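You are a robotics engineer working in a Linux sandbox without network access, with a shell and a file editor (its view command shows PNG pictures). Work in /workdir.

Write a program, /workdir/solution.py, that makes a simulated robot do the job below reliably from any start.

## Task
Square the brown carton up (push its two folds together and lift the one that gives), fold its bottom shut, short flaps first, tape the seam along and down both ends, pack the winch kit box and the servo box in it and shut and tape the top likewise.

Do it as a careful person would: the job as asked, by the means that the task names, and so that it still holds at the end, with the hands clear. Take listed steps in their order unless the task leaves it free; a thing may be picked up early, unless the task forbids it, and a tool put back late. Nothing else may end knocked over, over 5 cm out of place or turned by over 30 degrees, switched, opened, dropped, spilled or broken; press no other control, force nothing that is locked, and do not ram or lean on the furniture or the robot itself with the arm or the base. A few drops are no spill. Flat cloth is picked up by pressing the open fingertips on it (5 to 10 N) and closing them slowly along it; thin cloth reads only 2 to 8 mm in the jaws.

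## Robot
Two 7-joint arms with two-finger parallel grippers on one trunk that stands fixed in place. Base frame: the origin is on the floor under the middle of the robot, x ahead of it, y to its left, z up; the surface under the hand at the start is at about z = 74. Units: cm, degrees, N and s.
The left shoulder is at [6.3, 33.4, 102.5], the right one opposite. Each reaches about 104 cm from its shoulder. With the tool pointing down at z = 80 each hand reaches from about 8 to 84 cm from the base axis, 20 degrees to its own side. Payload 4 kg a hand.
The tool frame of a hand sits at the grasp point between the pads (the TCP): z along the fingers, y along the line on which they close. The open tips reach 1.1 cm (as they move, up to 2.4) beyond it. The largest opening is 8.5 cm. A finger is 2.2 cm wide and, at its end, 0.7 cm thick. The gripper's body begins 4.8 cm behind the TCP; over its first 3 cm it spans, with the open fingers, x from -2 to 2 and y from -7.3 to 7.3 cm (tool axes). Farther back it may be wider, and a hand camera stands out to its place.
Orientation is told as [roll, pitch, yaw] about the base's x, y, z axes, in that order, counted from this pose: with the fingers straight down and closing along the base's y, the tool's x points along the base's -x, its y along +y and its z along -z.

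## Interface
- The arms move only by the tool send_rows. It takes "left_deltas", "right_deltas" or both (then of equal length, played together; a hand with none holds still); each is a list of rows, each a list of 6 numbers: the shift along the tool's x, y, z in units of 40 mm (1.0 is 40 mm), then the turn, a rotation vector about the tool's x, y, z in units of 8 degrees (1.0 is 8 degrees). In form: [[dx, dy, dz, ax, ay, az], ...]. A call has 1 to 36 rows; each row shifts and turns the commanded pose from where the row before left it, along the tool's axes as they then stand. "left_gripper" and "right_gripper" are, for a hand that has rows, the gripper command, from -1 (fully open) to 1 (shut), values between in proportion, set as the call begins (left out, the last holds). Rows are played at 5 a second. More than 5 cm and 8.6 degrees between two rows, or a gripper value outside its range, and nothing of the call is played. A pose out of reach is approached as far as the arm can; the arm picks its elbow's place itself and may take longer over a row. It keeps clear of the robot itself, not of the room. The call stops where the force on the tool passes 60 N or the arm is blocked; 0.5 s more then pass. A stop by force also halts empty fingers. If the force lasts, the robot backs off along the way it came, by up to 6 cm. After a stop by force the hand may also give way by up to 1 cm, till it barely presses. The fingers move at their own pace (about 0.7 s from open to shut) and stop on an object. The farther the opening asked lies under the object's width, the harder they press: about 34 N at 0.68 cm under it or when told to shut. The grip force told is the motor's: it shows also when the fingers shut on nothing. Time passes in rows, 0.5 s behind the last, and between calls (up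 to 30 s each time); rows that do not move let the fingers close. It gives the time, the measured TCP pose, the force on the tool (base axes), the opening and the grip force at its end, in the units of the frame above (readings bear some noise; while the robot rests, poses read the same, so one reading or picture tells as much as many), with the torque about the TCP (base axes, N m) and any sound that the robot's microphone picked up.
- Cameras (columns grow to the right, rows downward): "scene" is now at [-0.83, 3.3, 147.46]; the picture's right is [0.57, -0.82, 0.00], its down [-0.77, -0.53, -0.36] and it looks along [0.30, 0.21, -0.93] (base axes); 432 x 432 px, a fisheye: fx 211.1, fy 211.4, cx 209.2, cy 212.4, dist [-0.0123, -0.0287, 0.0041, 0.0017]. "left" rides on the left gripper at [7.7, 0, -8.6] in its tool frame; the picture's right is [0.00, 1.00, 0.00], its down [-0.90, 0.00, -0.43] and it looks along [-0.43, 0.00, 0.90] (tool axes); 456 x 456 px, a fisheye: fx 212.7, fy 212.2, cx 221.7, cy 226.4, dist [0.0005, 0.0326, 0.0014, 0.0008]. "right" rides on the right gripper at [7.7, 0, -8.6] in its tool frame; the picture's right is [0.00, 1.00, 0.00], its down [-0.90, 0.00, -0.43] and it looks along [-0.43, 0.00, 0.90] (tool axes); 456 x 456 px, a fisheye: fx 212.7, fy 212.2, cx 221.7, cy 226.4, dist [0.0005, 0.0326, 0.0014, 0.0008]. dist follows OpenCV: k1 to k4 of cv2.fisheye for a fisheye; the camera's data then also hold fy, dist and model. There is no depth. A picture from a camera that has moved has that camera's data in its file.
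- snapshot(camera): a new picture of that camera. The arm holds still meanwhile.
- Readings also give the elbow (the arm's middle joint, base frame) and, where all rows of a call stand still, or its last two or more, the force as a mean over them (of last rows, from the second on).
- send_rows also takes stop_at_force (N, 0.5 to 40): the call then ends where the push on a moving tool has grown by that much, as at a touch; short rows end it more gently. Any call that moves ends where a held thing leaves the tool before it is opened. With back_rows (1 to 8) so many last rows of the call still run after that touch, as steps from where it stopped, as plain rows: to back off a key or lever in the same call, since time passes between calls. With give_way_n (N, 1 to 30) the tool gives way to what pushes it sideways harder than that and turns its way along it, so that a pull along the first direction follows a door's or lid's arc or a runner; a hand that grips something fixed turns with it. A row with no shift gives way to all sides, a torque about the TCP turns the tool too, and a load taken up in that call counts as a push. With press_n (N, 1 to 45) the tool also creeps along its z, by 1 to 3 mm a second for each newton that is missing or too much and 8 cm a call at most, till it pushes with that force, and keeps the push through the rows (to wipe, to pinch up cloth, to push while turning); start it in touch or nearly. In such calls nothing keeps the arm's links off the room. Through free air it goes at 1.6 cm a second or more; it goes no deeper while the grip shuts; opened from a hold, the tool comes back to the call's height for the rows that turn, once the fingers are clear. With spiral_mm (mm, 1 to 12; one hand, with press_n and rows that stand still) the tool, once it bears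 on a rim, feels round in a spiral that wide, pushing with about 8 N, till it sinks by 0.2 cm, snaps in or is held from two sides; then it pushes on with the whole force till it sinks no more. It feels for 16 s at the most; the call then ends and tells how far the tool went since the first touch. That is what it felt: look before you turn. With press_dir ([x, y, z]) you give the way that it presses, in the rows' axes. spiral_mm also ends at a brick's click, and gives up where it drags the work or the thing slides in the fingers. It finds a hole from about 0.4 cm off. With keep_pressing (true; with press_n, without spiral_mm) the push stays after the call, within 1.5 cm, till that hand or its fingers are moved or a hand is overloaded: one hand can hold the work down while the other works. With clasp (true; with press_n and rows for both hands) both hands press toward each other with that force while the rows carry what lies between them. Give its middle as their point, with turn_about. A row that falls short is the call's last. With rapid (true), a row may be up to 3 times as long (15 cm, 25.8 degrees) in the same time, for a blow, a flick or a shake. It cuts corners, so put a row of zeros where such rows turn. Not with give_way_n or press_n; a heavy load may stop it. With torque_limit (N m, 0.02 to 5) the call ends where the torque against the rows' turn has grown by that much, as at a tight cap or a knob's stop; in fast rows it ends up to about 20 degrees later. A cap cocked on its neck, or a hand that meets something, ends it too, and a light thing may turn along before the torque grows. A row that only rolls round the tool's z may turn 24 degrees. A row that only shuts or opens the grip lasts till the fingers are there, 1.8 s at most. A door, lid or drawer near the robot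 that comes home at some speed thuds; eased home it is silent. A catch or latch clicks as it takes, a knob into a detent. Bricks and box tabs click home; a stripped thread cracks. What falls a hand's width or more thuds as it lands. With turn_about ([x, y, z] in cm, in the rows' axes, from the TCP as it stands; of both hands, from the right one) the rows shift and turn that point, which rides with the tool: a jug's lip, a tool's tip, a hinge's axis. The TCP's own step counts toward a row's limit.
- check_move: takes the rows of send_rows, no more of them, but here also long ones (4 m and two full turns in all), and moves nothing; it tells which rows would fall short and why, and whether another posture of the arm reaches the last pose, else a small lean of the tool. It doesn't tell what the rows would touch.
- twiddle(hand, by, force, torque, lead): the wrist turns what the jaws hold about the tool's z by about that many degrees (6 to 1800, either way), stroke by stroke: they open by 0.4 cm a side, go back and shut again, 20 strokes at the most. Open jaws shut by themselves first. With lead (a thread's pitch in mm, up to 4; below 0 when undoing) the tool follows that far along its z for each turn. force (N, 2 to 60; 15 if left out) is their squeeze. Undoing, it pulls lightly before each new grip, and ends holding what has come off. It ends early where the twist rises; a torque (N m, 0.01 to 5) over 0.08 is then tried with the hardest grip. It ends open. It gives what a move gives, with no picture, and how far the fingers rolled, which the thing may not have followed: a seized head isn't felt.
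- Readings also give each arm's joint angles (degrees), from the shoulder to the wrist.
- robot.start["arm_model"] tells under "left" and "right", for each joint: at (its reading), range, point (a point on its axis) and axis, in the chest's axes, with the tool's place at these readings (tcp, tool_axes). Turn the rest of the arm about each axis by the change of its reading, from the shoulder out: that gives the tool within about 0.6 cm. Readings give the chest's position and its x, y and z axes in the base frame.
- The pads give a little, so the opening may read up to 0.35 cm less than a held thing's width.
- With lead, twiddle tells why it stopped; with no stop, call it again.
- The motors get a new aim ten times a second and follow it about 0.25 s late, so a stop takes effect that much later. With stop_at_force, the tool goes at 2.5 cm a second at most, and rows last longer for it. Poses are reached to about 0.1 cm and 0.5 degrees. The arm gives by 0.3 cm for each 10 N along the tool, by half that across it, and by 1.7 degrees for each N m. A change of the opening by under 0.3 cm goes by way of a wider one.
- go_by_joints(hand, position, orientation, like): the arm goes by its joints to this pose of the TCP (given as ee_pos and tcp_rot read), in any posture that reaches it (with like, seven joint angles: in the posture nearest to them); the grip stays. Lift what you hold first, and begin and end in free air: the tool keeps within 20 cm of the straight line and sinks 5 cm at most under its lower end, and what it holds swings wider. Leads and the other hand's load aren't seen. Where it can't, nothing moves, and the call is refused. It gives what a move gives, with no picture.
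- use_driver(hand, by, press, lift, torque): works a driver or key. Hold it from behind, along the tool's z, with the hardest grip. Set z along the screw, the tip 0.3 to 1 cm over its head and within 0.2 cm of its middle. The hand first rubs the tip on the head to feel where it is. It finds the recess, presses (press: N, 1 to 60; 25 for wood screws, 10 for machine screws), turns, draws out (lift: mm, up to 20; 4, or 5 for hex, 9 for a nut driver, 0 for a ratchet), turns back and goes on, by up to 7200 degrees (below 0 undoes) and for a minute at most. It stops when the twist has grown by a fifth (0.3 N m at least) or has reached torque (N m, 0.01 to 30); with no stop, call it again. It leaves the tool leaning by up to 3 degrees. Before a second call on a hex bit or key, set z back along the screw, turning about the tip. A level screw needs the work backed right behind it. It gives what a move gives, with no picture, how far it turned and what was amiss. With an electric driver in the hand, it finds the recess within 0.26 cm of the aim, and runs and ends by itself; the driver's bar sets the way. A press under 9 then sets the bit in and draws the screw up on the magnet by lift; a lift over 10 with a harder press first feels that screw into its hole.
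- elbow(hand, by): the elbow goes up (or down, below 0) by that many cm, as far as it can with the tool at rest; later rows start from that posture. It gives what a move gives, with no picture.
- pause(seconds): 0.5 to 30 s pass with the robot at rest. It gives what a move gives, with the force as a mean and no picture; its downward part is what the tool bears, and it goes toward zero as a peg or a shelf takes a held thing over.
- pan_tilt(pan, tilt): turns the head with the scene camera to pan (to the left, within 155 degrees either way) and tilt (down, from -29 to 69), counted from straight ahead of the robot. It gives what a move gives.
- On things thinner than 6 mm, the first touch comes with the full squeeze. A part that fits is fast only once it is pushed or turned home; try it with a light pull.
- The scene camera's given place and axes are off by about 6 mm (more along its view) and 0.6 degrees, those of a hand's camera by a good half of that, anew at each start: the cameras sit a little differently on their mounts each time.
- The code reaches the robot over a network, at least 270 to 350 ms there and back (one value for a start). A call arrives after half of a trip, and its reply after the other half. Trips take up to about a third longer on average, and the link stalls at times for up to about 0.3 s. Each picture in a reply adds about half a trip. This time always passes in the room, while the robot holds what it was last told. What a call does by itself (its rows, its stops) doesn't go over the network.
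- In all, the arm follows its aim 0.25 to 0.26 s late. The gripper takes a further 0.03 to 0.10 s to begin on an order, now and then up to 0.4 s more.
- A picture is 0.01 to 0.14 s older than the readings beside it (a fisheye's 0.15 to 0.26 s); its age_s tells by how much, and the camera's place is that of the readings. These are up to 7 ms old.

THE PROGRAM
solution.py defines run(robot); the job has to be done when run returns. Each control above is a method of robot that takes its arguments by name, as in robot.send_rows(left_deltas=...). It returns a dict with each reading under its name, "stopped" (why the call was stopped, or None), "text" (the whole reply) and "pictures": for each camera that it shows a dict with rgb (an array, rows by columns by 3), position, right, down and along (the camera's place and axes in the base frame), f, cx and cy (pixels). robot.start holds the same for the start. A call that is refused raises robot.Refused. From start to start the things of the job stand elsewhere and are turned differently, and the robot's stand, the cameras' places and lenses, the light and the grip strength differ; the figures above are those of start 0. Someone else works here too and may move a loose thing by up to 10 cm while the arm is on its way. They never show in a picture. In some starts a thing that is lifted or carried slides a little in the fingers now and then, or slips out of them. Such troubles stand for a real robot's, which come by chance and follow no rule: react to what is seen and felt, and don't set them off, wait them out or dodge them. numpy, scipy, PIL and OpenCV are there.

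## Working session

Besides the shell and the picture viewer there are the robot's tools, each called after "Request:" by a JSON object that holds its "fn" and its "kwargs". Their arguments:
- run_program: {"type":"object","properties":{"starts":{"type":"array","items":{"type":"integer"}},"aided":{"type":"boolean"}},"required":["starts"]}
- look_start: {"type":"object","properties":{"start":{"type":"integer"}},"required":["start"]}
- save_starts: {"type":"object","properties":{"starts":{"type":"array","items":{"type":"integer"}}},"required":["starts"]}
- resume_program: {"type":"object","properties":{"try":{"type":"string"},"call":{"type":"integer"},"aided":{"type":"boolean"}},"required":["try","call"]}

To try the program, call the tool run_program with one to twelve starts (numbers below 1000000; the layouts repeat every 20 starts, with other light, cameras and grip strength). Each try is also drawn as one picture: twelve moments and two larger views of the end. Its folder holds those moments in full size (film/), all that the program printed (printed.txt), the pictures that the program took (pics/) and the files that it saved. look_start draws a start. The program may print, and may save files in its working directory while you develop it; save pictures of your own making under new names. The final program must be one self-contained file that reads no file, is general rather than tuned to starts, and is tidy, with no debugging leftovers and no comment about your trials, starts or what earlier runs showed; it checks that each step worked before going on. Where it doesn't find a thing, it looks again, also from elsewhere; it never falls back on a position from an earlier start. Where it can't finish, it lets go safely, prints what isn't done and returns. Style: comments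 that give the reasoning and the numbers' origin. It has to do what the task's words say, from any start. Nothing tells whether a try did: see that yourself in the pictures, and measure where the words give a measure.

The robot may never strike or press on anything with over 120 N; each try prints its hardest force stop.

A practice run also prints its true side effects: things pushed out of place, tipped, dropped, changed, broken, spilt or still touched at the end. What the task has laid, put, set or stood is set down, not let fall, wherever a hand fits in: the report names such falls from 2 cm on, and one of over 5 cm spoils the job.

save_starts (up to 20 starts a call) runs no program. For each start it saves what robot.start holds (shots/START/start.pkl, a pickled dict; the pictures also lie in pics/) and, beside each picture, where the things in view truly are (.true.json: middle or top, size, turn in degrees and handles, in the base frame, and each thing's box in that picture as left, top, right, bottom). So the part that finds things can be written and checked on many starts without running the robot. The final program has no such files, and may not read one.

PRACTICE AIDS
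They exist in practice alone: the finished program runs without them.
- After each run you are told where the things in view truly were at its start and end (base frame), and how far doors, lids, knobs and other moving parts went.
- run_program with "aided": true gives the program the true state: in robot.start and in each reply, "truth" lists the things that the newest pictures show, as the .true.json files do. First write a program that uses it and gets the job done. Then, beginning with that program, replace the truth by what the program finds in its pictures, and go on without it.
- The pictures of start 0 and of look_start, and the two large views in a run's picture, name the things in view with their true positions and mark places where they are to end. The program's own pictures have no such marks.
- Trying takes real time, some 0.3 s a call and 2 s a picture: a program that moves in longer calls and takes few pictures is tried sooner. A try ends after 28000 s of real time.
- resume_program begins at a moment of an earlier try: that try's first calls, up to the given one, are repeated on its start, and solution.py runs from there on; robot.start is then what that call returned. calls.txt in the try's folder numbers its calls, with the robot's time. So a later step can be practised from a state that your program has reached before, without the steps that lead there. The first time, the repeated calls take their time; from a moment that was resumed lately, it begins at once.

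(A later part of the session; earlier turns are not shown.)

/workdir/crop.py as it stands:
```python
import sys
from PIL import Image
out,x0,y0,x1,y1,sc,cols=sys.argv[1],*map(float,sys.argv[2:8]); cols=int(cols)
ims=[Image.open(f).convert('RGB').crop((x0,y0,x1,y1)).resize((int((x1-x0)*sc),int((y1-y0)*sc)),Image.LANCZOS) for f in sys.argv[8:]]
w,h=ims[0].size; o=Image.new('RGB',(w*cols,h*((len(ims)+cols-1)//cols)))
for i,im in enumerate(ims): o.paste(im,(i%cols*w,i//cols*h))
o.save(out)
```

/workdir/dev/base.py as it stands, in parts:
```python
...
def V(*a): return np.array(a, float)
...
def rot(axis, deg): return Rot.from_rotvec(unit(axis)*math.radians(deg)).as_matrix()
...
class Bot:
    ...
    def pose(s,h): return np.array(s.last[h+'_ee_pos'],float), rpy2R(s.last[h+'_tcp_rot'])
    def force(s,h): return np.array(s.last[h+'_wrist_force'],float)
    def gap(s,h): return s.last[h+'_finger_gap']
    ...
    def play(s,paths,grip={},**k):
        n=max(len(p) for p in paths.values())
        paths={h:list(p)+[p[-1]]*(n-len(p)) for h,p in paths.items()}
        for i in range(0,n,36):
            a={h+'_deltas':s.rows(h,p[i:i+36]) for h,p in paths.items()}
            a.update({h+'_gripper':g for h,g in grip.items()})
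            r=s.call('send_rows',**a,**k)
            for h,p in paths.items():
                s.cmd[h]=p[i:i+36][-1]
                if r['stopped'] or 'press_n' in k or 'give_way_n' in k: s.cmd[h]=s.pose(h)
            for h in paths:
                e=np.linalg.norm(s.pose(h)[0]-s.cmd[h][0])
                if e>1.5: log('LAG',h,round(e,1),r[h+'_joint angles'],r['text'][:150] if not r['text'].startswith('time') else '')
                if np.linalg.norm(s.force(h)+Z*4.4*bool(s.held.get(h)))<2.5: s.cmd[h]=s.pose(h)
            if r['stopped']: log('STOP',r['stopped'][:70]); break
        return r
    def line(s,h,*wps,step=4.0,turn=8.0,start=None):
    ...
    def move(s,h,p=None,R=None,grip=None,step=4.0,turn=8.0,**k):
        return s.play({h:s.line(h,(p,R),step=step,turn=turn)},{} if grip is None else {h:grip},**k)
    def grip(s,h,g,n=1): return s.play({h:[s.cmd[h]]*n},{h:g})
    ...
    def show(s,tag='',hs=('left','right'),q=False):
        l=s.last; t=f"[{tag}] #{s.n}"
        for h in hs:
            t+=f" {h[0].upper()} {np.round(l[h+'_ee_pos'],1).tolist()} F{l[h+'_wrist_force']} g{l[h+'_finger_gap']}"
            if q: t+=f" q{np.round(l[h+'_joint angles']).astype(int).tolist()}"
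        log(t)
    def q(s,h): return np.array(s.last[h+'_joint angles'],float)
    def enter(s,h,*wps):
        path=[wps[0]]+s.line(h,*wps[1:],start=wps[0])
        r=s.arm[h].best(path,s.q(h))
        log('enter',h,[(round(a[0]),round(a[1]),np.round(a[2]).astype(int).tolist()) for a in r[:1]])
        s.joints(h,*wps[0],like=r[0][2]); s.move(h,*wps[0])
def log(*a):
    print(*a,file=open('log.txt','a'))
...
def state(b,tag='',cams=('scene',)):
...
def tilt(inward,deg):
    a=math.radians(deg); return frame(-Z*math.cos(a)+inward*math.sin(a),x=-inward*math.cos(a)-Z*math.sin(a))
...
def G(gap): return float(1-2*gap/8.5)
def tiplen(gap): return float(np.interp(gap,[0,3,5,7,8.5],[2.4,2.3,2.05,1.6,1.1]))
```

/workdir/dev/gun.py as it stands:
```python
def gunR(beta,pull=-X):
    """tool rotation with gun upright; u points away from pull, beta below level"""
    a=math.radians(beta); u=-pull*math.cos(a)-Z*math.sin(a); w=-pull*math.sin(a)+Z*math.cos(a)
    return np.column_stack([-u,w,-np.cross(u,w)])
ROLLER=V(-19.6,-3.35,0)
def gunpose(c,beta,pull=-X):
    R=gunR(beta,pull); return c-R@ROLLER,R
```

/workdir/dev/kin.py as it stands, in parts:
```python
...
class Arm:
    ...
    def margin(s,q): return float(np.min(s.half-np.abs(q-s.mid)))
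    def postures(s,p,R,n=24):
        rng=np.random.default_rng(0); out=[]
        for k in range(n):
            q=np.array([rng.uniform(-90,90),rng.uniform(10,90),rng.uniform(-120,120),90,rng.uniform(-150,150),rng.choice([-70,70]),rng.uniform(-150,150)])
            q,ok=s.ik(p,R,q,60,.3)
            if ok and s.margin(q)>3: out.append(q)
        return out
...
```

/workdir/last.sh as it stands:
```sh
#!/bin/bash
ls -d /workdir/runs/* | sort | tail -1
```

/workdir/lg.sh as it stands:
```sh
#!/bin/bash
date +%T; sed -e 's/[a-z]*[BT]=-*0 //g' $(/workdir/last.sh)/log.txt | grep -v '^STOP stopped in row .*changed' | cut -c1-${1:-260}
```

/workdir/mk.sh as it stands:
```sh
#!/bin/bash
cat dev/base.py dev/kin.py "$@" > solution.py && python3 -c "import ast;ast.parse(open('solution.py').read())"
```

View /workdir/tmp/m.png

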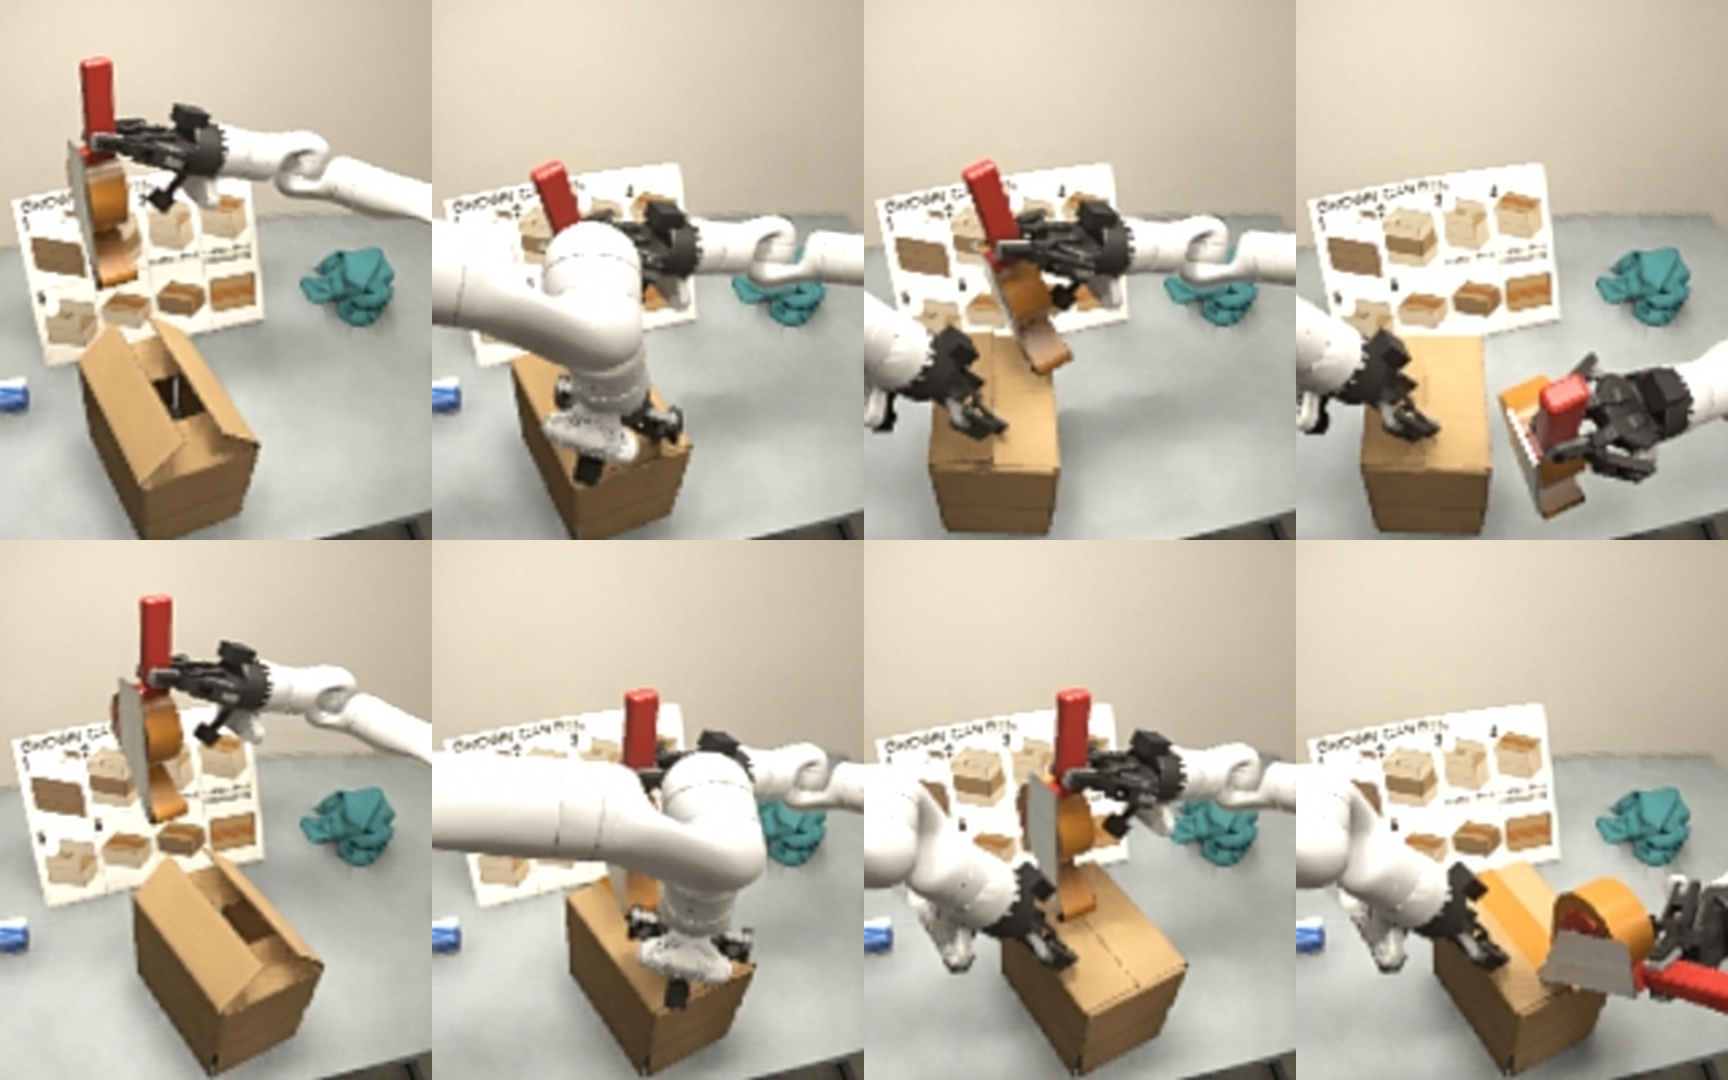

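```bash
cd /workdir; a=runs/036_start12; ls $a/film; sed -n 117,130p $a/calls.txt | tr '\n' ';'; python3 crop.py tmp/m.png 110 30 310 250 3 3 $a/up_scene.png $a/hold_scene.png $a/t1_scene.png
```

```text
00_245s.png
01_265s.png
02_284s.png
03_310s.png
04_344s.png
05_359s.png
06_378s.png
07_386s.png
08_391s.png
09_395s.png
10_400s.png
11_403s.png
117 311.3 s send_rows;118 311.6 s snapshot;119 320.1 s send_rows;120 323.5 s send_rows;121 325.5 s send_rows;122 325.8 s snapshot;123 326.4 s snapshot;124 328.4 s send_rows;125 337.3 s go_by_joints;126 338.4 s send_rows;127 339.6 s send_rows;128 343.4 s send_rows;129 345.1 s send_rows;130 345.4 s snapshot;
```

View /workdir/tmp/m.png

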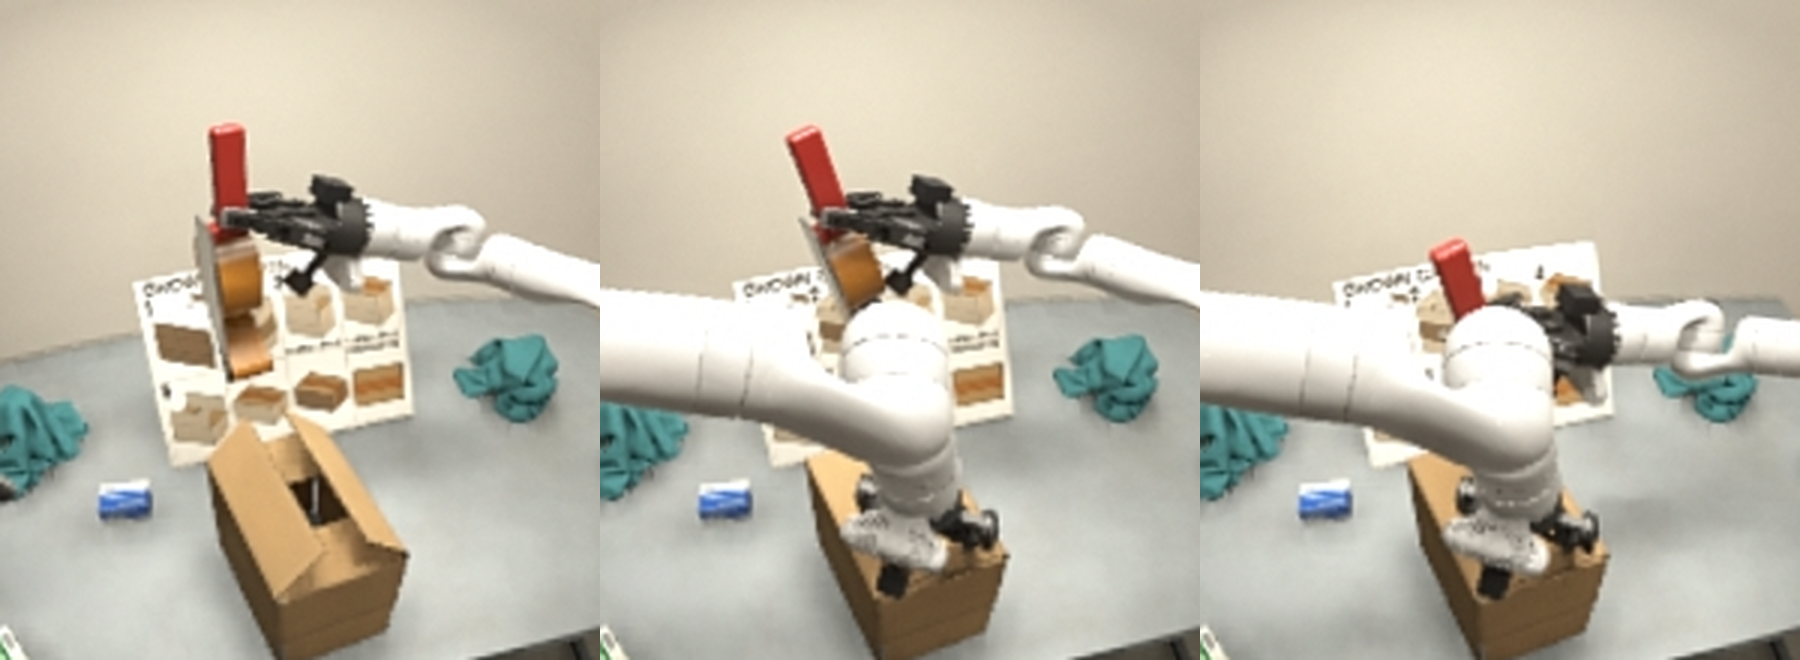

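```bash
cd /workdir
python3 - <<'E'
s=open('dev/kin.py').read()
s=s.replace("rng.choice([-70,70])","70").replace("if ok and s.margin(q)>3:","if ok and s.margin(q)>3 and q[5]>0:").replace("rng.uniform(-150,150),70","rng.uniform(-80,80),70")
open('dev/kin.py','w').write(s)
s=open('dev/base.py').read()
s=s.replace("""            if r['stopped']: log('STOP',r['stopped'][:70]); break
""","""            if r['stopped'] and 'left the tool' in r['stopped'] and not any(s.held.get(h) for h in paths):
                return s.play({h:s.line(h,*p[i+int(np.argmin([np.linalg.norm(q-s.cmd[h][0]) for q,_ in p[i:i+36]])):]) for h,p in paths.items()},grip,**k)
            if r['stopped']: log('STOP',r['stopped'][:70]); break
""").replace("if np.linalg.norm(s.force(h)+Z*4.4*bool(s.held.get(h)))<2.5:","if not s.held.get(h) and np.linalg.norm(s.force(h))<2.5:")
open('dev/base.py','w').write(s)
E
cat > dev/e25.py <<'E'
GR=rot(Y,17)@rot(Z,180); ROLLER=V(-18.9,-3.35,.7)
def gp(c,e,s,z,be,side=0):
    R=gunR(be,-e); return c+e*s+Z*z+np.cross(Z,e)*side-R@ROLLER,R@GR
def run(robot):
    b=Bot(robot); b.held['right']=True
    c=V(45.5,-12,91.9); e=rot(Z,12.7)@X; el=np.cross(Z,e)
    g=lambda s,z,be:gp(c,e,s,z,be)
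    b.cmd['right']=g(15,9,90)
    d=rot(Z,135)@e; RL=tilt(-d,20); pl=c-e*6.5-RL@V(1.1,0,tiplen(8)); RL=RL@rot(Z,180)
    R=tilt(-el,35); p=c+el*5.8-R@V(1.1,0,tiplen(7)); R=R@rot(Z,180)
    b.grip('left',G(8)); b.enter('left',(pl+Z*12+el*18,RL),(pl+Z*12,RL),(pl,RL),(p,R))
    b.move('left',pl+Z*12); b.move('left',pl+Z*6); b.move('left',pl,step=.4)
    b.play({'left':[b.cmd['left']]*4},press_n=14,press_dir=[float(x) for x in RL.T@-Z],keep_pressing=True); b.show('hold',q=True); state(b,'hold')
    b.move('right',*g(14.5,-6,90),step=2); b.move('right',*g(11,-6,90),step=.3,stop_at_force=3); b.show('wall',q=True)
    s0=(b.pose('right')[0]-g(0,0,90)[0])@e; log('s0',s0); k=.9; s0-=1.2; b.cmd['right']=b.pose('right')
    path=b.line('right',g(s0+k,-6,90),g(s0+k,0,90),step=.5)+[g(s0+k*math.cos(a),k*math.sin(a),90) for a in np.radians(np.arange(15,91,15))]
    b.play({'right':path}); b.move('right',*g(5,k,90),step=.7); b.show('top'); state(b,'t1')
    b.grip('left',G(8.5)); b.move('left',b.cmd['left'][0]+Z*5,step=1.5)
    b.play({'left':b.line('left',(b.cmd['left'][0]+el*12+Z*3,None),(p+Z*5+el*5+e*0,R),(p+Z*1,R),step=3)},{'left':G(7)})
    b.play({'left':[b.cmd['left']]*7},press_n=12,press_dir=[float(x) for x in R.T@-Z],keep_pressing=True); b.show('hold2',q=True); state(b,'t2')
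    for s,be,k in ((0,75,.8),(-4,60,.7),(-8,45,.5)):
        b.move('right',*g(s,k,be),step=.7,turn=2.5); b.show('near',q=True)
    state(b,'t3')
E
./mk.sh dev/gun.py dev/e25.py
```

```text
(no output)
```

Request:
{"fn": "resume_program", "kwargs": {"try": "runs/036_start12", "call": 123, "aided": true}}

```text
start 12: the program ran to its end; ended at 380 s after 23 calls; force stops 0; side effects: carton back bottom is still touched; tape gun is still touched; picture: runs/037_start12/film.png
truly, at the start (base frame, cm): brown carton middle [45.1, -6.7, 74.2], turned -95.0 degrees; winch kit box middle [37.9, 28.0, 76.2], turned 30.0 degrees; brown carton inside top [40.6, -6.3, 81.8], turned -95.0 degrees; servo box middle [63.9, 11.1, 75.8], turned 85.0 degrees; brown carton back top flap middle [52.7, -22.4, 75.1], turned to 0.0 degrees (shut 90.0, open 0.0); brown carton back wall middle [43.8, -21.6, 75.1], turned to 178.0 degrees (shut 90.0, open 0.0); brown carton front top flap middle [53.9, -7.4, 74.2], turned to 0.0 degrees (shut 90.0, open 0.0); brown carton left top flap middle [53.8, -3.9, 74.8], turned to 0.0 degrees (shut 90.0, open 0.0); brown carton back bottom flap middle [35.0, -20.9, 75.1], turned to 0.0 degrees (shut 90.0, open 0.0); brown carton left wall middle [45.4, -3.2, 74.8], turned to 2.0 degrees (shut 90.0, open 0.0); brown carton front bottom flap middle [36.2, -6.0, 74.2], turned to 0.0 degrees (shut 90.0, open 0.0); brown carton left bottom flap middle [36.9, -2.5, 74.8], turned to 0.0 degrees (shut 90.0, open 0.0); carton leaflet middle [82.1, -16.5, 87.3], turned -84.0 degrees; red tape gun middle [48.0, -48.9, 76.9], turned 14.0 degrees; teal club t-shirt middle [80.1, 28.1, 77.8]
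truly, at the end (base frame, cm): brown carton middle [47.1, -20.0, 86.6], turned 12.0 degrees; winch kit box middle [37.9, 28.0, 76.2], turned 30.0 degrees; brown carton inside top [45.5, -12.5, 91.1], turned 12.0 degrees; servo box middle [63.9, 11.1, 75.8], turned 85.0 degrees; brown carton back bottom flap middle [45.2, -8.7, 91.7], turned to 90.3 degrees (shut 90.0, open 0.0); brown carton back wall middle [44.4, -4.9, 86.6], turned to 92.0 degrees (shut 90.0, open 0.0); red tape gun middle [31.6, -15.0, 106.7], turned 13.0 degrees; brown carton left bottom flap middle [38.6, -14.2, 91.2], turned to 91.4 degrees (shut 90.0, open 0.0); brown carton right bottom flap middle [52.9, -10.8, 91.3], turned to 90.4 degrees (shut 90.0, open 0.0); brown carton front bottom flap middle [46.3, -16.3, 91.7], turned to 90.3 degrees (shut 90.0, open 0.0); brown carton left wall middle [34.8, -14.8, 86.6], turned to 88.0 degrees (shut 90.0, open 0.0); brown carton right wall middle [56.7, -10.1, 86.6], turned to 88.0 degrees (shut 90.0, open 0.0); brown carton back top flap middle [44.4, -4.9, 77.8], turned to -0.9 degrees (shut 90.0, open 0.0); brown carton left top flap middle [34.8, -14.8, 78.1], turned to -0.0 degrees (shut 90.0, open 0.0); brown carton right top flap middle [56.7, -10.1, 78.2], turned to -0.0 degrees (shut 90.0, open 0.0); carton leaflet middle [82.1, -16.5, 87.3], turned -84.0 degrees
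truly, parts that move: brown carton back top flap turns from 90 (shut) to 0 (open) degrees: 0 at the start, -0.9 to 0.9 on the way, -0.9 at the end; brown carton back wall turns from 90 (shut) to 0 (open) degrees: 178 at the start, 92 to 178 on the way, 92 at the end; brown carton front top flap turns from 90 (shut) to 0 (open) degrees: 0 at the start, -0.7 to 1 on the way, 0.3 at the end; brown carton left top flap turns from 90 (shut) to 0 (open) degrees: 0 at the start, 0 to 0 on the way, -0 at the end; brown carton back bottom flap turns from 90 (shut) to 0 (open) degrees: 0 at the start, 0 to 90.3 on the way, 90.3 at the end; brown carton left wall turns from 90 (shut) to 0 (open) degrees: 2 at the start, 2 to 88 on the way, 88 at the end; brown carton front bottom flap turns from 90 (shut) to 0 (open) degrees: 0 at the start, 0 to 90.4 on the way, 90.3 at the end; brown carton left bottom flap turns from 90 (shut) to 0 (open) degrees: 0 at the start, 0 to 95.4 on the way, 91.4 at the end
```

```bash
cd /workdir; ./lg.sh 200; tail -1 $(./last.sh)/calls.txt
```

```text
20:59:34
enter left [(29, 39, [-20, 16, -83, 105, 30, 58, -41])]
[hold] #7 L [39.5, -14.1, 93.6] F[-0.7, 0.6, 10.5] g8.2 q[28, 41, -53, 90, 55, 56, -66] R [63.8, -8.8, 119.6] F[-0.1, 0.3, -4.1] g2.22 q[-25, 73, -64, 56, -49, 82, -76]
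<hold> backB=88 backT=1 backW=92 frontB=87 leftB=91 leftW=88 rightB=90 rightW=88 | [47.1, -19.8, 86.6] yaw 12.0 tilt 90
[wall] #9 L [39.6, -14.1, 93.3] F[-0.7, 0.5, 13.1] g8.21 q[29, 41, -52, 90, 55, 56, -66] R [61.0, -9.2, 104.7] F[1.1, -0.8, -3.9] g2.22 q[-28, 84, -60, 65, -44, 81, -60]
s0 12.416857804445286
TEXT 10 ['heard: rip, rip, rip']
TEXT 11 ['heard: rip, rip']
[top] #11 L [39.6, -14.1, 93.2] F[-0.6, -0.2, 12.4] g8.21 R [53.9, -10.6, 112.0] F[0.9, 0.8, 3.3] g2.22
<t1> backB=90 backW=92 frontB=90 leftB=91 leftW=88 rightB=90 rightW=88 | [47.1, -19.9, 86.6] yaw 12.0 tilt 90
[hold2] #16 L [44.3, -6.5, 93.7] F[-0.2, 1.9, 11.6] g7.1 q[-11, 49, -74, 106, 57, 32, -8] R [54.0, -10.6, 112.0] F[0.0, 0.2, -4.9] g2.22 q[-37, 74, -63, 83, -48, 75, -60]
<t2> backB=90 backT=-1 backW=92 frontB=90 leftB=91 leftW=88 rightB=90 rightW=88 | [47.1, -20.0, 86.6] yaw 12.0 tilt 90
TEXT 17 ['heard: rip, rip']
[near] #17 L [44.3, -6.5, 93.7] F[0.8, 1.3, 11.3] g7.1 q[-11, 49, -74, 106, 57, 32, -8] R [44.2, -13.0, 112.3] F[0.9, -0.5, 0.4] g2.22 q[-46, 72, -67, 99, -44, 72, -42]
TEXT 18 ['heard: rip, rip']
[near] #18 L [44.3, -6.6, 93.7] F[-1.3, 0.7, 11.4] g7.1 q[-11, 49, -74, 106, 57, 32, -8] R [35.5, -15.0, 111.3] F[-0.4, 0.2, -3.8] g2.22 q[-54, 73, -70, 112, -38, 69, -27]
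TEXT 19 ['heard: rip, rip']
[near] #19 L [44.3, -6.6, 93.7] F[0.2, -0.2, 12.6] g7.1 q[-11, 49, -74, 106, 57, 32, -8] R [27.2, -16.8, 108.9] F[-0.4, 0.4, 0.8] g2.22 q[-62, 75, -72, 123, -30, 66, -13]
<t3> backB=90 backT=-1 backW=92 frontB=90 leftB=91 leftW=88 rightB=90 rightW=88 | [47.1, -20.0, 86.6] yaw 12.0 tilt 90
146 379.5 s snapshot
```

```bash
cd /workdir
cat > dev/e26.py <<'E'
GR=rot(Y,17)@rot(Z,180); ROLLER=V(-18.9,-3.35,.7)
def gp(c,e,s,z,be,side=0):
    R=gunR(be,-e); return c+e*s+Z*z+np.cross(Z,e)*side-R@ROLLER,R@GR
def run(robot):
    b=Bot(robot); b.held['right']=True; h='right'
    c=V(45.5,-12,91.9); e=rot(Z,12.7)@X; el=np.cross(Z,e)
    g=lambda s,z,be:gp(c,e,s,z,be)
    def at():
        p,R=b.pose(h); r=p+R@GR.T@ROLLER-c; return r@e,r[2],r@el
    def sh(t): log(t,np.round(at(),2),'F',np.round([b.force(h)@e,b.force(h)[2]+4.3],1),b.gap(h),b.force('left'))
    def press(path,n,d): b.play({h:path},press_n=n,press_dir=[float(x) for x in b.cmd[h][1].T@d])
    s1=-11.23; k=.8; B=42
    path=b.line(h,g(-9,k,B),g(s1,k,B),step=.5,turn=2)+[g(s1-k*math.sin(a),k*math.cos(a),B) for a in np.radians(np.arange(15,91,15))]
    b.play({h:path}); sh('corner')
    b.move(h,*g(s1-k,-1,B),step=.5); sh('d1')
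    s=at()[0]; b.cmd[h]=b.pose(h); press(b.line(h,g(s,-6.5,B),step=.5),4,e); sh('down'); state(b,'t5')
    for be in (48,54,60,66,72,78):
        s=at()[0]; press(b.line(h,g(s,-6.3,be),step=.5,turn=1.5),4,e); sh(f'b{be}')
    state(b,'t6')
    b.move(h,*g(s1-5,-3,78),step=.5); sh('away'); b.move(h,*g(s1-6,8,78),step=1); sh('up'); state(b,'t7',('scene','left'))
E
./mk.sh dev/gun.py dev/e26.py
```

```text
(no output)
```

Request:
{"fn": "resume_program", "kwargs": {"try": "runs/037_start12", "call": 146, "aided": true}}

```text
start 12: the program ran to its end; ended at 408 s after 15 calls; force stops 0; side effects: carton back bottom is still touched; tape gun is still touched; picture: runs/038_start12/film.png
truly, at the start (base frame, cm): brown carton middle [45.1, -6.7, 74.2], turned -95.0 degrees; winch kit box middle [37.9, 28.0, 76.2], turned 30.0 degrees; brown carton inside top [40.6, -6.3, 81.8], turned -95.0 degrees; servo box middle [63.9, 11.1, 75.8], turned 85.0 degrees; brown carton back top flap middle [52.7, -22.4, 75.1], turned to 0.0 degrees (shut 90.0, open 0.0); brown carton back wall middle [43.8, -21.6, 75.1], turned to 178.0 degrees (shut 90.0, open 0.0); brown carton front top flap middle [53.9, -7.4, 74.2], turned to 0.0 degrees (shut 90.0, open 0.0); brown carton left top flap middle [53.8, -3.9, 74.8], turned to 0.0 degrees (shut 90.0, open 0.0); brown carton back bottom flap middle [35.0, -20.9, 75.1], turned to 0.0 degrees (shut 90.0, open 0.0); brown carton left wall middle [45.4, -3.2, 74.8], turned to 2.0 degrees (shut 90.0, open 0.0); brown carton front bottom flap middle [36.2, -6.0, 74.2], turned to 0.0 degrees (shut 90.0, open 0.0); brown carton left bottom flap middle [36.9, -2.5, 74.8], turned to 0.0 degrees (shut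 90.0, open 0.0); carton leaflet middle [82.1, -16.5, 87.3], turned -84.0 degrees; red tape gun middle [48.0, -48.9, 76.9], turned 14.0 degrees; teal club t-shirt middle [80.1, 28.1, 77.8]
truly, at the end (base frame, cm): brown carton middle [47.5, -19.9, 86.6], turned 13.0 degrees; winch kit box middle [37.9, 28.0, 76.2], turned 30.0 degrees; brown carton inside top [45.8, -12.4, 91.1], turned 13.0 degrees; servo box middle [63.9, 11.1, 75.8], turned 85.0 degrees; brown carton back bottom flap middle [45.5, -8.5, 91.7], turned to 90.3 degrees (shut 90.0, open 0.0); brown carton back wall middle [44.6, -4.8, 86.6], turned to 92.0 degrees (shut 90.0, open 0.0); red tape gun middle [31.0, -15.3, 114.4], turned 3.0 degrees; brown carton left bottom flap middle [38.9, -14.1, 91.2], turned to 91.4 degrees (shut 90.0, open 0.0); brown carton right bottom flap middle [53.2, -10.6, 91.3], turned to 90.4 degrees (shut 90.0, open 0.0); brown carton front bottom flap middle [46.7, -16.2, 91.7], turned to 90.3 degrees (shut 90.0, open 0.0); brown carton left wall middle [35.2, -14.8, 86.6], turned to 88.0 degrees (shut 90.0, open 0.0); brown carton right wall middle [57.0, -9.9, 86.6], turned to 88.0 degrees (shut 90.0, open 0.0); brown carton back top flap middle [44.6, -4.8, 77.8], turned to -0.5 degrees (shut 90.0, open 0.0); brown carton left top flap middle [35.2, -14.8, 78.1], turned to -0.0 degrees (shut 90.0, open 0.0); carton leaflet middle [82.1, -16.5, 87.3], turned -84.0 degrees
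truly, parts that move: brown carton back top flap turns from 90 (shut) to 0 (open) degrees: 0 at the start, -1 to 1 on the way, -0.5 at the end; brown carton back wall turns from 90 (shut) to 0 (open) degrees: 178 at the start, 92 to 178 on the way, 92 at the end; brown carton front top flap turns from 90 (shut) to 0 (open) degrees: 0 at the start, 0 to 2.2 on the way, 2.2 at the end; brown carton left top flap turns from 90 (shut) to 0 (open) degrees: 0 at the start, 0 to 0 on the way, -0 at the end; brown carton back bottom flap turns from 90 (shut) to 0 (open) degrees: 0 at the start, 0 to 90.3 on the way, 90.3 at the end; brown carton left wall turns from 90 (shut) to 0 (open) degrees: 2 at the start, 2 to 88 on the way, 88 at the end; brown carton front bottom flap turns from 90 (shut) to 0 (open) degrees: 0 at the start, 0 to 90.4 on the way, 90.3 at the end; brown carton left bottom flap turns from 90 (shut) to 0 (open) degrees: 0 at the start, 0 to 91.5 on the way, 91.4 at the end
```

```bash
cd /workdir; ./lg.sh 200; a=$(./last.sh); python3 crop.py tmp/m.png 150 110 290 260 4 3 $a/t5_scene.png $a/t6_scene.png $a/t7_scene.png
```

```text
21:04:51
TEXT 1 ['heard: snap, rip, rip, rip']
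corner [-12.47  -0.29   0.03] F [-3.5  1.3] 2.22 [-0.1  1.4 12.2]
d1 [-12.46  -0.69   0.04] F [-7.5 11. ] 2.22 [ 0.2 -0.6 11.7]
down [-14.71  -4.63   0.46] F [-16.7  28.7] 2.83 [ 1.8  0.9 11.1]
<t5> backB=90 backW=92 frontB=90 leftW=88 
b48 [-13.84  -8.86  -0.48] F [-0.8 -0.7] 2.26 [ 1.3  0.1 11.9]
b54 [-12.74  -6.16  -0.03] F [0.  0.3] 2.26 [ 2.2  1.5 12.1]
TEXT 6 ['heard: snap']
b60 [-13.17  -6.24   0.2 ] F [-3.1  2.6] 2.26 [ 1.1  0.8 12.6]
b66 [-13.87  -6.18  -0.08] F [-3.9  2.7] 2.19 [ 2.1  1.  12.1]
b72 [-14.75  -6.11   0.01] F [-4.4  6.3] 2.19 [ 1.9  0.3 11.2]
b78 [-15.98  -6.09   0.2 ] F [-7.1  9.9] 2.19 [ 1.7  1.4 11.6]
<t6> backB=90 backW=92 frontB=90 leftW=88 
away [-15.85  -3.48  -0.24] F [-0.  -0.4] 2.19 [ 1.8  1.  11.5]
up [-16.84   7.65  -0.03] F [ 0.1 -0.4] 2.19 [ 1.3  0.8 11.6]
<t7> backB=90 backW=92 frontB=90 leftB=91 leftW=88 rightB=90 rightW=88 | [47.5, -19.9, 86.6] yaw 13.0 tilt 90
```

View /workdir/tmp/m.png

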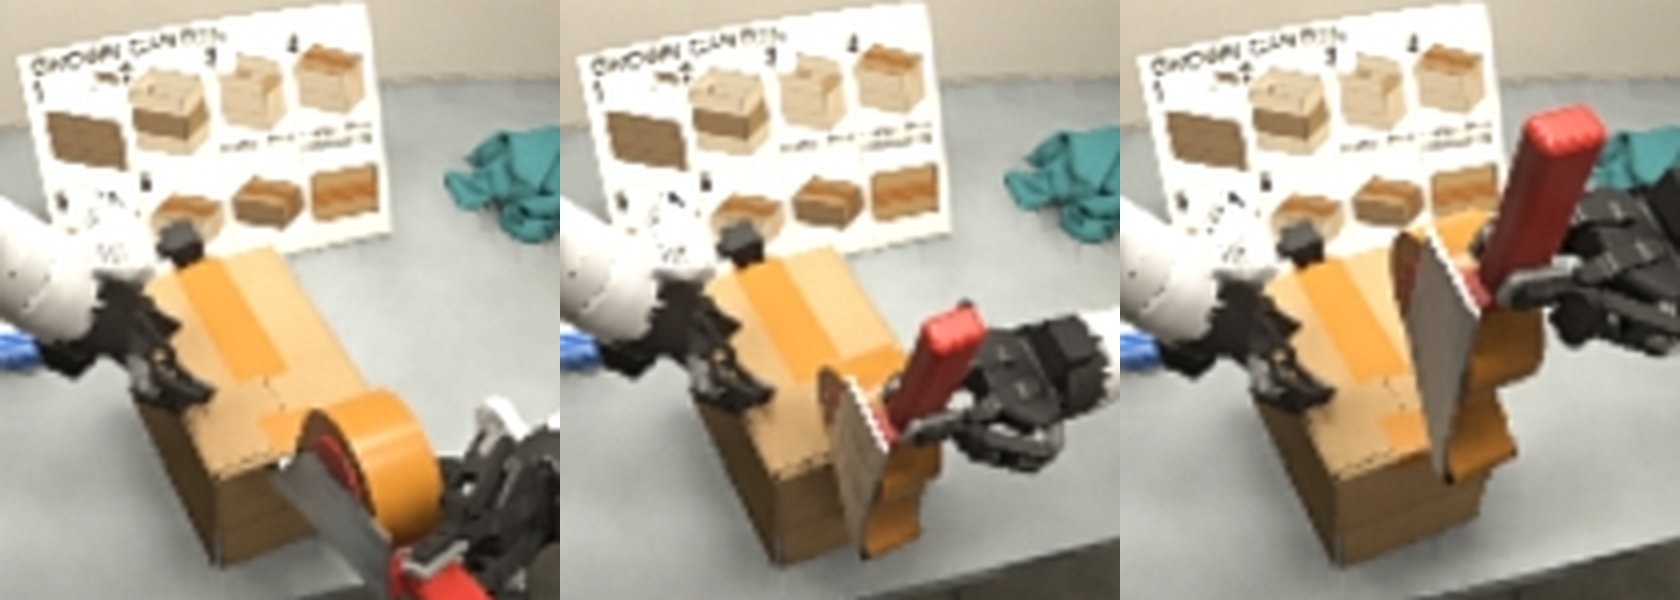

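```bash
cd /workdir; python3 - <<'E'
s=open('dev/e26.py').read()
s=s[:s.index("    s1=-11.23")]+"""    b.cmd[h]=g(-8,.8,45); sh('start')
    b.move(h,*g(-8,1.6,45),step=.3); sh('lift'); b.cmd[h]=b.pose(h)
    b.move(h,*g(-8,1.0,45),step=.3); sh('1.0')
    b.move(h,*g(-9,1.0,45),step=.5); sh('-9')
    b.move(h,*g(-9.5,1.0,42),step=.5); sh('42')
    b.move(h,*g(-10,1.0,36),step=.5,turn=2); sh('36')
    s1=-11.23; k=1.0; B=36
    b.move(h,*g(s1,k,B),step=.5); sh('edge')
    for a in np.radians([30,60,90]):
        b.move(h,*g(s1-k*math.sin(a),k*math.cos(a),B),step=.3); sh('arc')
    for d in (.5,1,1.5,2,2.5,3,4,5,6):
        b.move(h,*g(s1-k,-d,B),step=.3); sh(f'd{d}')
    state(b,'t5')
"""
open('dev/e27.py','w').write(s)
E
./mk.sh dev/gun.py dev/e27.py
```

```text
(no output)
```

Request:
{"fn": "resume_program", "kwargs": {"try": "runs/037_start12", "call": 146, "aided": true}}

```text
start 12: the program ran to its end; ended at 405 s after 19 calls; force stops 0; side effects: carton back bottom is still touched; tape gun is still touched; picture: runs/039_start12/film.png
truly, at the start (base frame, cm): brown carton middle [45.1, -6.7, 74.2], turned -95.0 degrees; winch kit box middle [37.9, 28.0, 76.2], turned 30.0 degrees; brown carton inside top [40.6, -6.3, 81.8], turned -95.0 degrees; servo box middle [63.9, 11.1, 75.8], turned 85.0 degrees; brown carton back top flap middle [52.7, -22.4, 75.1], turned to 0.0 degrees (shut 90.0, open 0.0); brown carton back wall middle [43.8, -21.6, 75.1], turned to 178.0 degrees (shut 90.0, open 0.0); brown carton front top flap middle [53.9, -7.4, 74.2], turned to 0.0 degrees (shut 90.0, open 0.0); brown carton left top flap middle [53.8, -3.9, 74.8], turned to 0.0 degrees (shut 90.0, open 0.0); brown carton back bottom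 flap middle [35.0, -20.9, 75.1], turned to 0.0 degrees (shut 90.0, open 0.0); brown carton left wall middle [45.4, -3.2, 74.8], turned to 2.0 degrees (shut 90.0, open 0.0); brown carton front bottom flap middle [36.2, -6.0, 74.2], turned to 0.0 degrees (shut 90.0, open 0.0); brown carton left bottom flap middle [36.9, -2.5, 74.8], turned to 0.0 degrees (shut 90.0, open 0.0); carton leaflet middle [82.1, -16.5, 87.3], turned -84.0 degrees; red tape gun middle [48.0, -48.9, 76.9], turned 14.0 degrees; teal club t-shirt middle [80.1, 28.1, 77.8]
truly, at the end (base frame, cm): brown carton middle [49.2, -19.3, 86.6], turned 15.0 degrees; winch kit box middle [37.9, 28.0, 76.2], turned 30.0 degrees; brown carton inside top [47.3, -11.8, 91.1], turned 15.0 degrees; servo box middle [63.9, 11.1, 75.8], turned 85.0 degrees; brown carton back bottom flap middle [46.8, -8.0, 91.7], turned to 90.3 degrees (shut 90.0, open 0.0); brown carton back wall middle [45.8, -4.3, 86.6], turned to 92.0 degrees (shut 90.0, open 0.0); red tape gun middle [24.2, -16.8, 100.6], turned 12.0 degrees; brown carton left bottom flap middle [40.4, -13.7, 91.2], turned to 91.4 degrees (shut 90.0, open 0.0); brown carton front bottom flap middle [48.2, -15.6, 91.7], turned to 90.2 degrees (shut 90.0, open 0.0); brown carton right bottom flap middle [54.6, -9.8, 91.3], turned to 90.4 degrees (shut 90.0, open 0.0); brown carton left wall middle [36.7, -14.6, 86.6], turned to 88.0 degrees (shut 90.0, open 0.0); brown carton right wall middle [58.3, -9.0, 86.6], turned to 88.0 degrees (shut 90.0, open 0.0); brown carton back top flap middle [45.8, -4.3, 77.8], turned to 0.1 degrees (shut 90.0, open 0.0); brown carton left top flap middle [36.7, -14.6, 78.1], turned to -0.0 degrees (shut 90.0, open 0.0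); carton leaflet middle [82.1, -16.5, 87.3], turned -84.0 degrees
truly, parts that move: brown carton back top flap turns from 90 (shut) to 0 (open) degrees: 0 at the start, -1 to 0.1 on the way, 0.1 at the end; brown carton back wall turns from 90 (shut) to 0 (open) degrees: 178 at the start, 92 to 178 on the way, 92 at the end; brown carton front top flap turns from 90 (shut) to 0 (open) degrees: 0 at the start, 0 to 0 on the way, 0 at the end; brown carton left top flap turns from 90 (shut) to 0 (open) degrees: 0 at the start, 0 to 0 on the way, -0 at the end; brown carton back bottom flap turns from 90 (shut) to 0 (open) degrees: 0 at the start, 0 to 90.3 on the way, 90.3 at the end; brown carton left wall turns from 90 (shut) to 0 (open) degrees: 2 at the start, 2 to 88 on the way, 88 at the end; brown carton front bottom flap turns from 90 (shut) to 0 (open) degrees: 0 at the start, 0 to 90.3 on the way, 90.2 at the end; brown carton left bottom flap turns from 90 (shut) to 0 (open) degrees: 0 at the start, 0 to 91.4 on the way, 91.4 at the end
```

```bash
cd /workdir; ./lg.sh 200
```

```text
21:08:17
start [-8.05  1.11  0.08] F [0.2 2.2] 2.22 [-0.1  0.6 11.2]
lift [-8.18  1.87  0.07] F [0.1 0.8] 2.22 [-0.3  1.5 12.3]
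1.0 [-7.89  1.09  0.03] F [0.6 2.9] 2.22 [-1.4  0.8 12.6]
-9 [-8.68  1.12  0.02] F [0.5 2.4] 2.22 [-0.7  0.5 11.4]
42 [-9.29  1.08  0.06] F [-0.   3.5] 2.22 [ 0.3  0.5 11.7]
36 [-9.74  1.1   0.06] F [-0.7  2.2] 2.22 [-0.3 -0.3 12. ]
edge [-11.09   1.08   0.  ] F [0.4 2.2] 2.22 [-0.4  1.2 13.2]
arc [-11.69   0.85   0.1 ] F [-0.3  2.7] 2.22 [ 0.3  1.3 11.1]
arc [-12.02   0.63   0.02] F [-0.5 -0.1] 2.22 [-0.3  1.1 12. ]
arc [-12.29   0.16   0.08] F [-1.8  3. ] 2.22 [-0.2  0.4 12.1]
TEXT 10 ['heard: snap, rip']
d0.5 [-12.51  -0.6    0.13] F [-2.3  0.6] 2.22 [ 0.3  1.4 12.7]
TEXT 11 ['heard: rip']
d1 [-12.5   -0.8    0.14] F [-6.7  5.4] 2.22 [ 0.2  0.4 12.4]
d1.5 [-12.52  -0.89   0.29] F [-9.8 12.3] 2.22 [ 0.   1.  11.6]
d2 [-12.6   -1.06   0.44] F [-12.7  17.9] 2.22 [ 0.4  0.2 11.1]
d2.5 [-12.65  -1.18   0.55] F [-15.   20.8] 2.22 [ 0.7  0.2 11.3]
d3 [-12.43  -1.43   0.56] F [-14.2  23.5] 2.25 [ 2.9  0.3 11.1]
d4 [-12.5   -2.27   0.61] F [-16.7  23.2] 2.36 [ 4.5  0.7 10.5]
LAG right 1.6 [-66.9, 83.1, -66.0, 131.4, -14.4, 60.8, 1.2] 
d5 [-12.71  -3.19   0.62] F [-22.4  25.5] 2.51 [ 5.9  1.6 11.4]
d6 [-12.58  -4.22   0.59] F [-21.1  23.6] 2.65 [ 5.5  3.5 11.6]
<t5> backB=90 backW=92 frontB=90 leftB=91 leftW=88 rightB=90 rightW=88 | [49.2, -19.3, 86.6] yaw 15.0 tilt 90
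```

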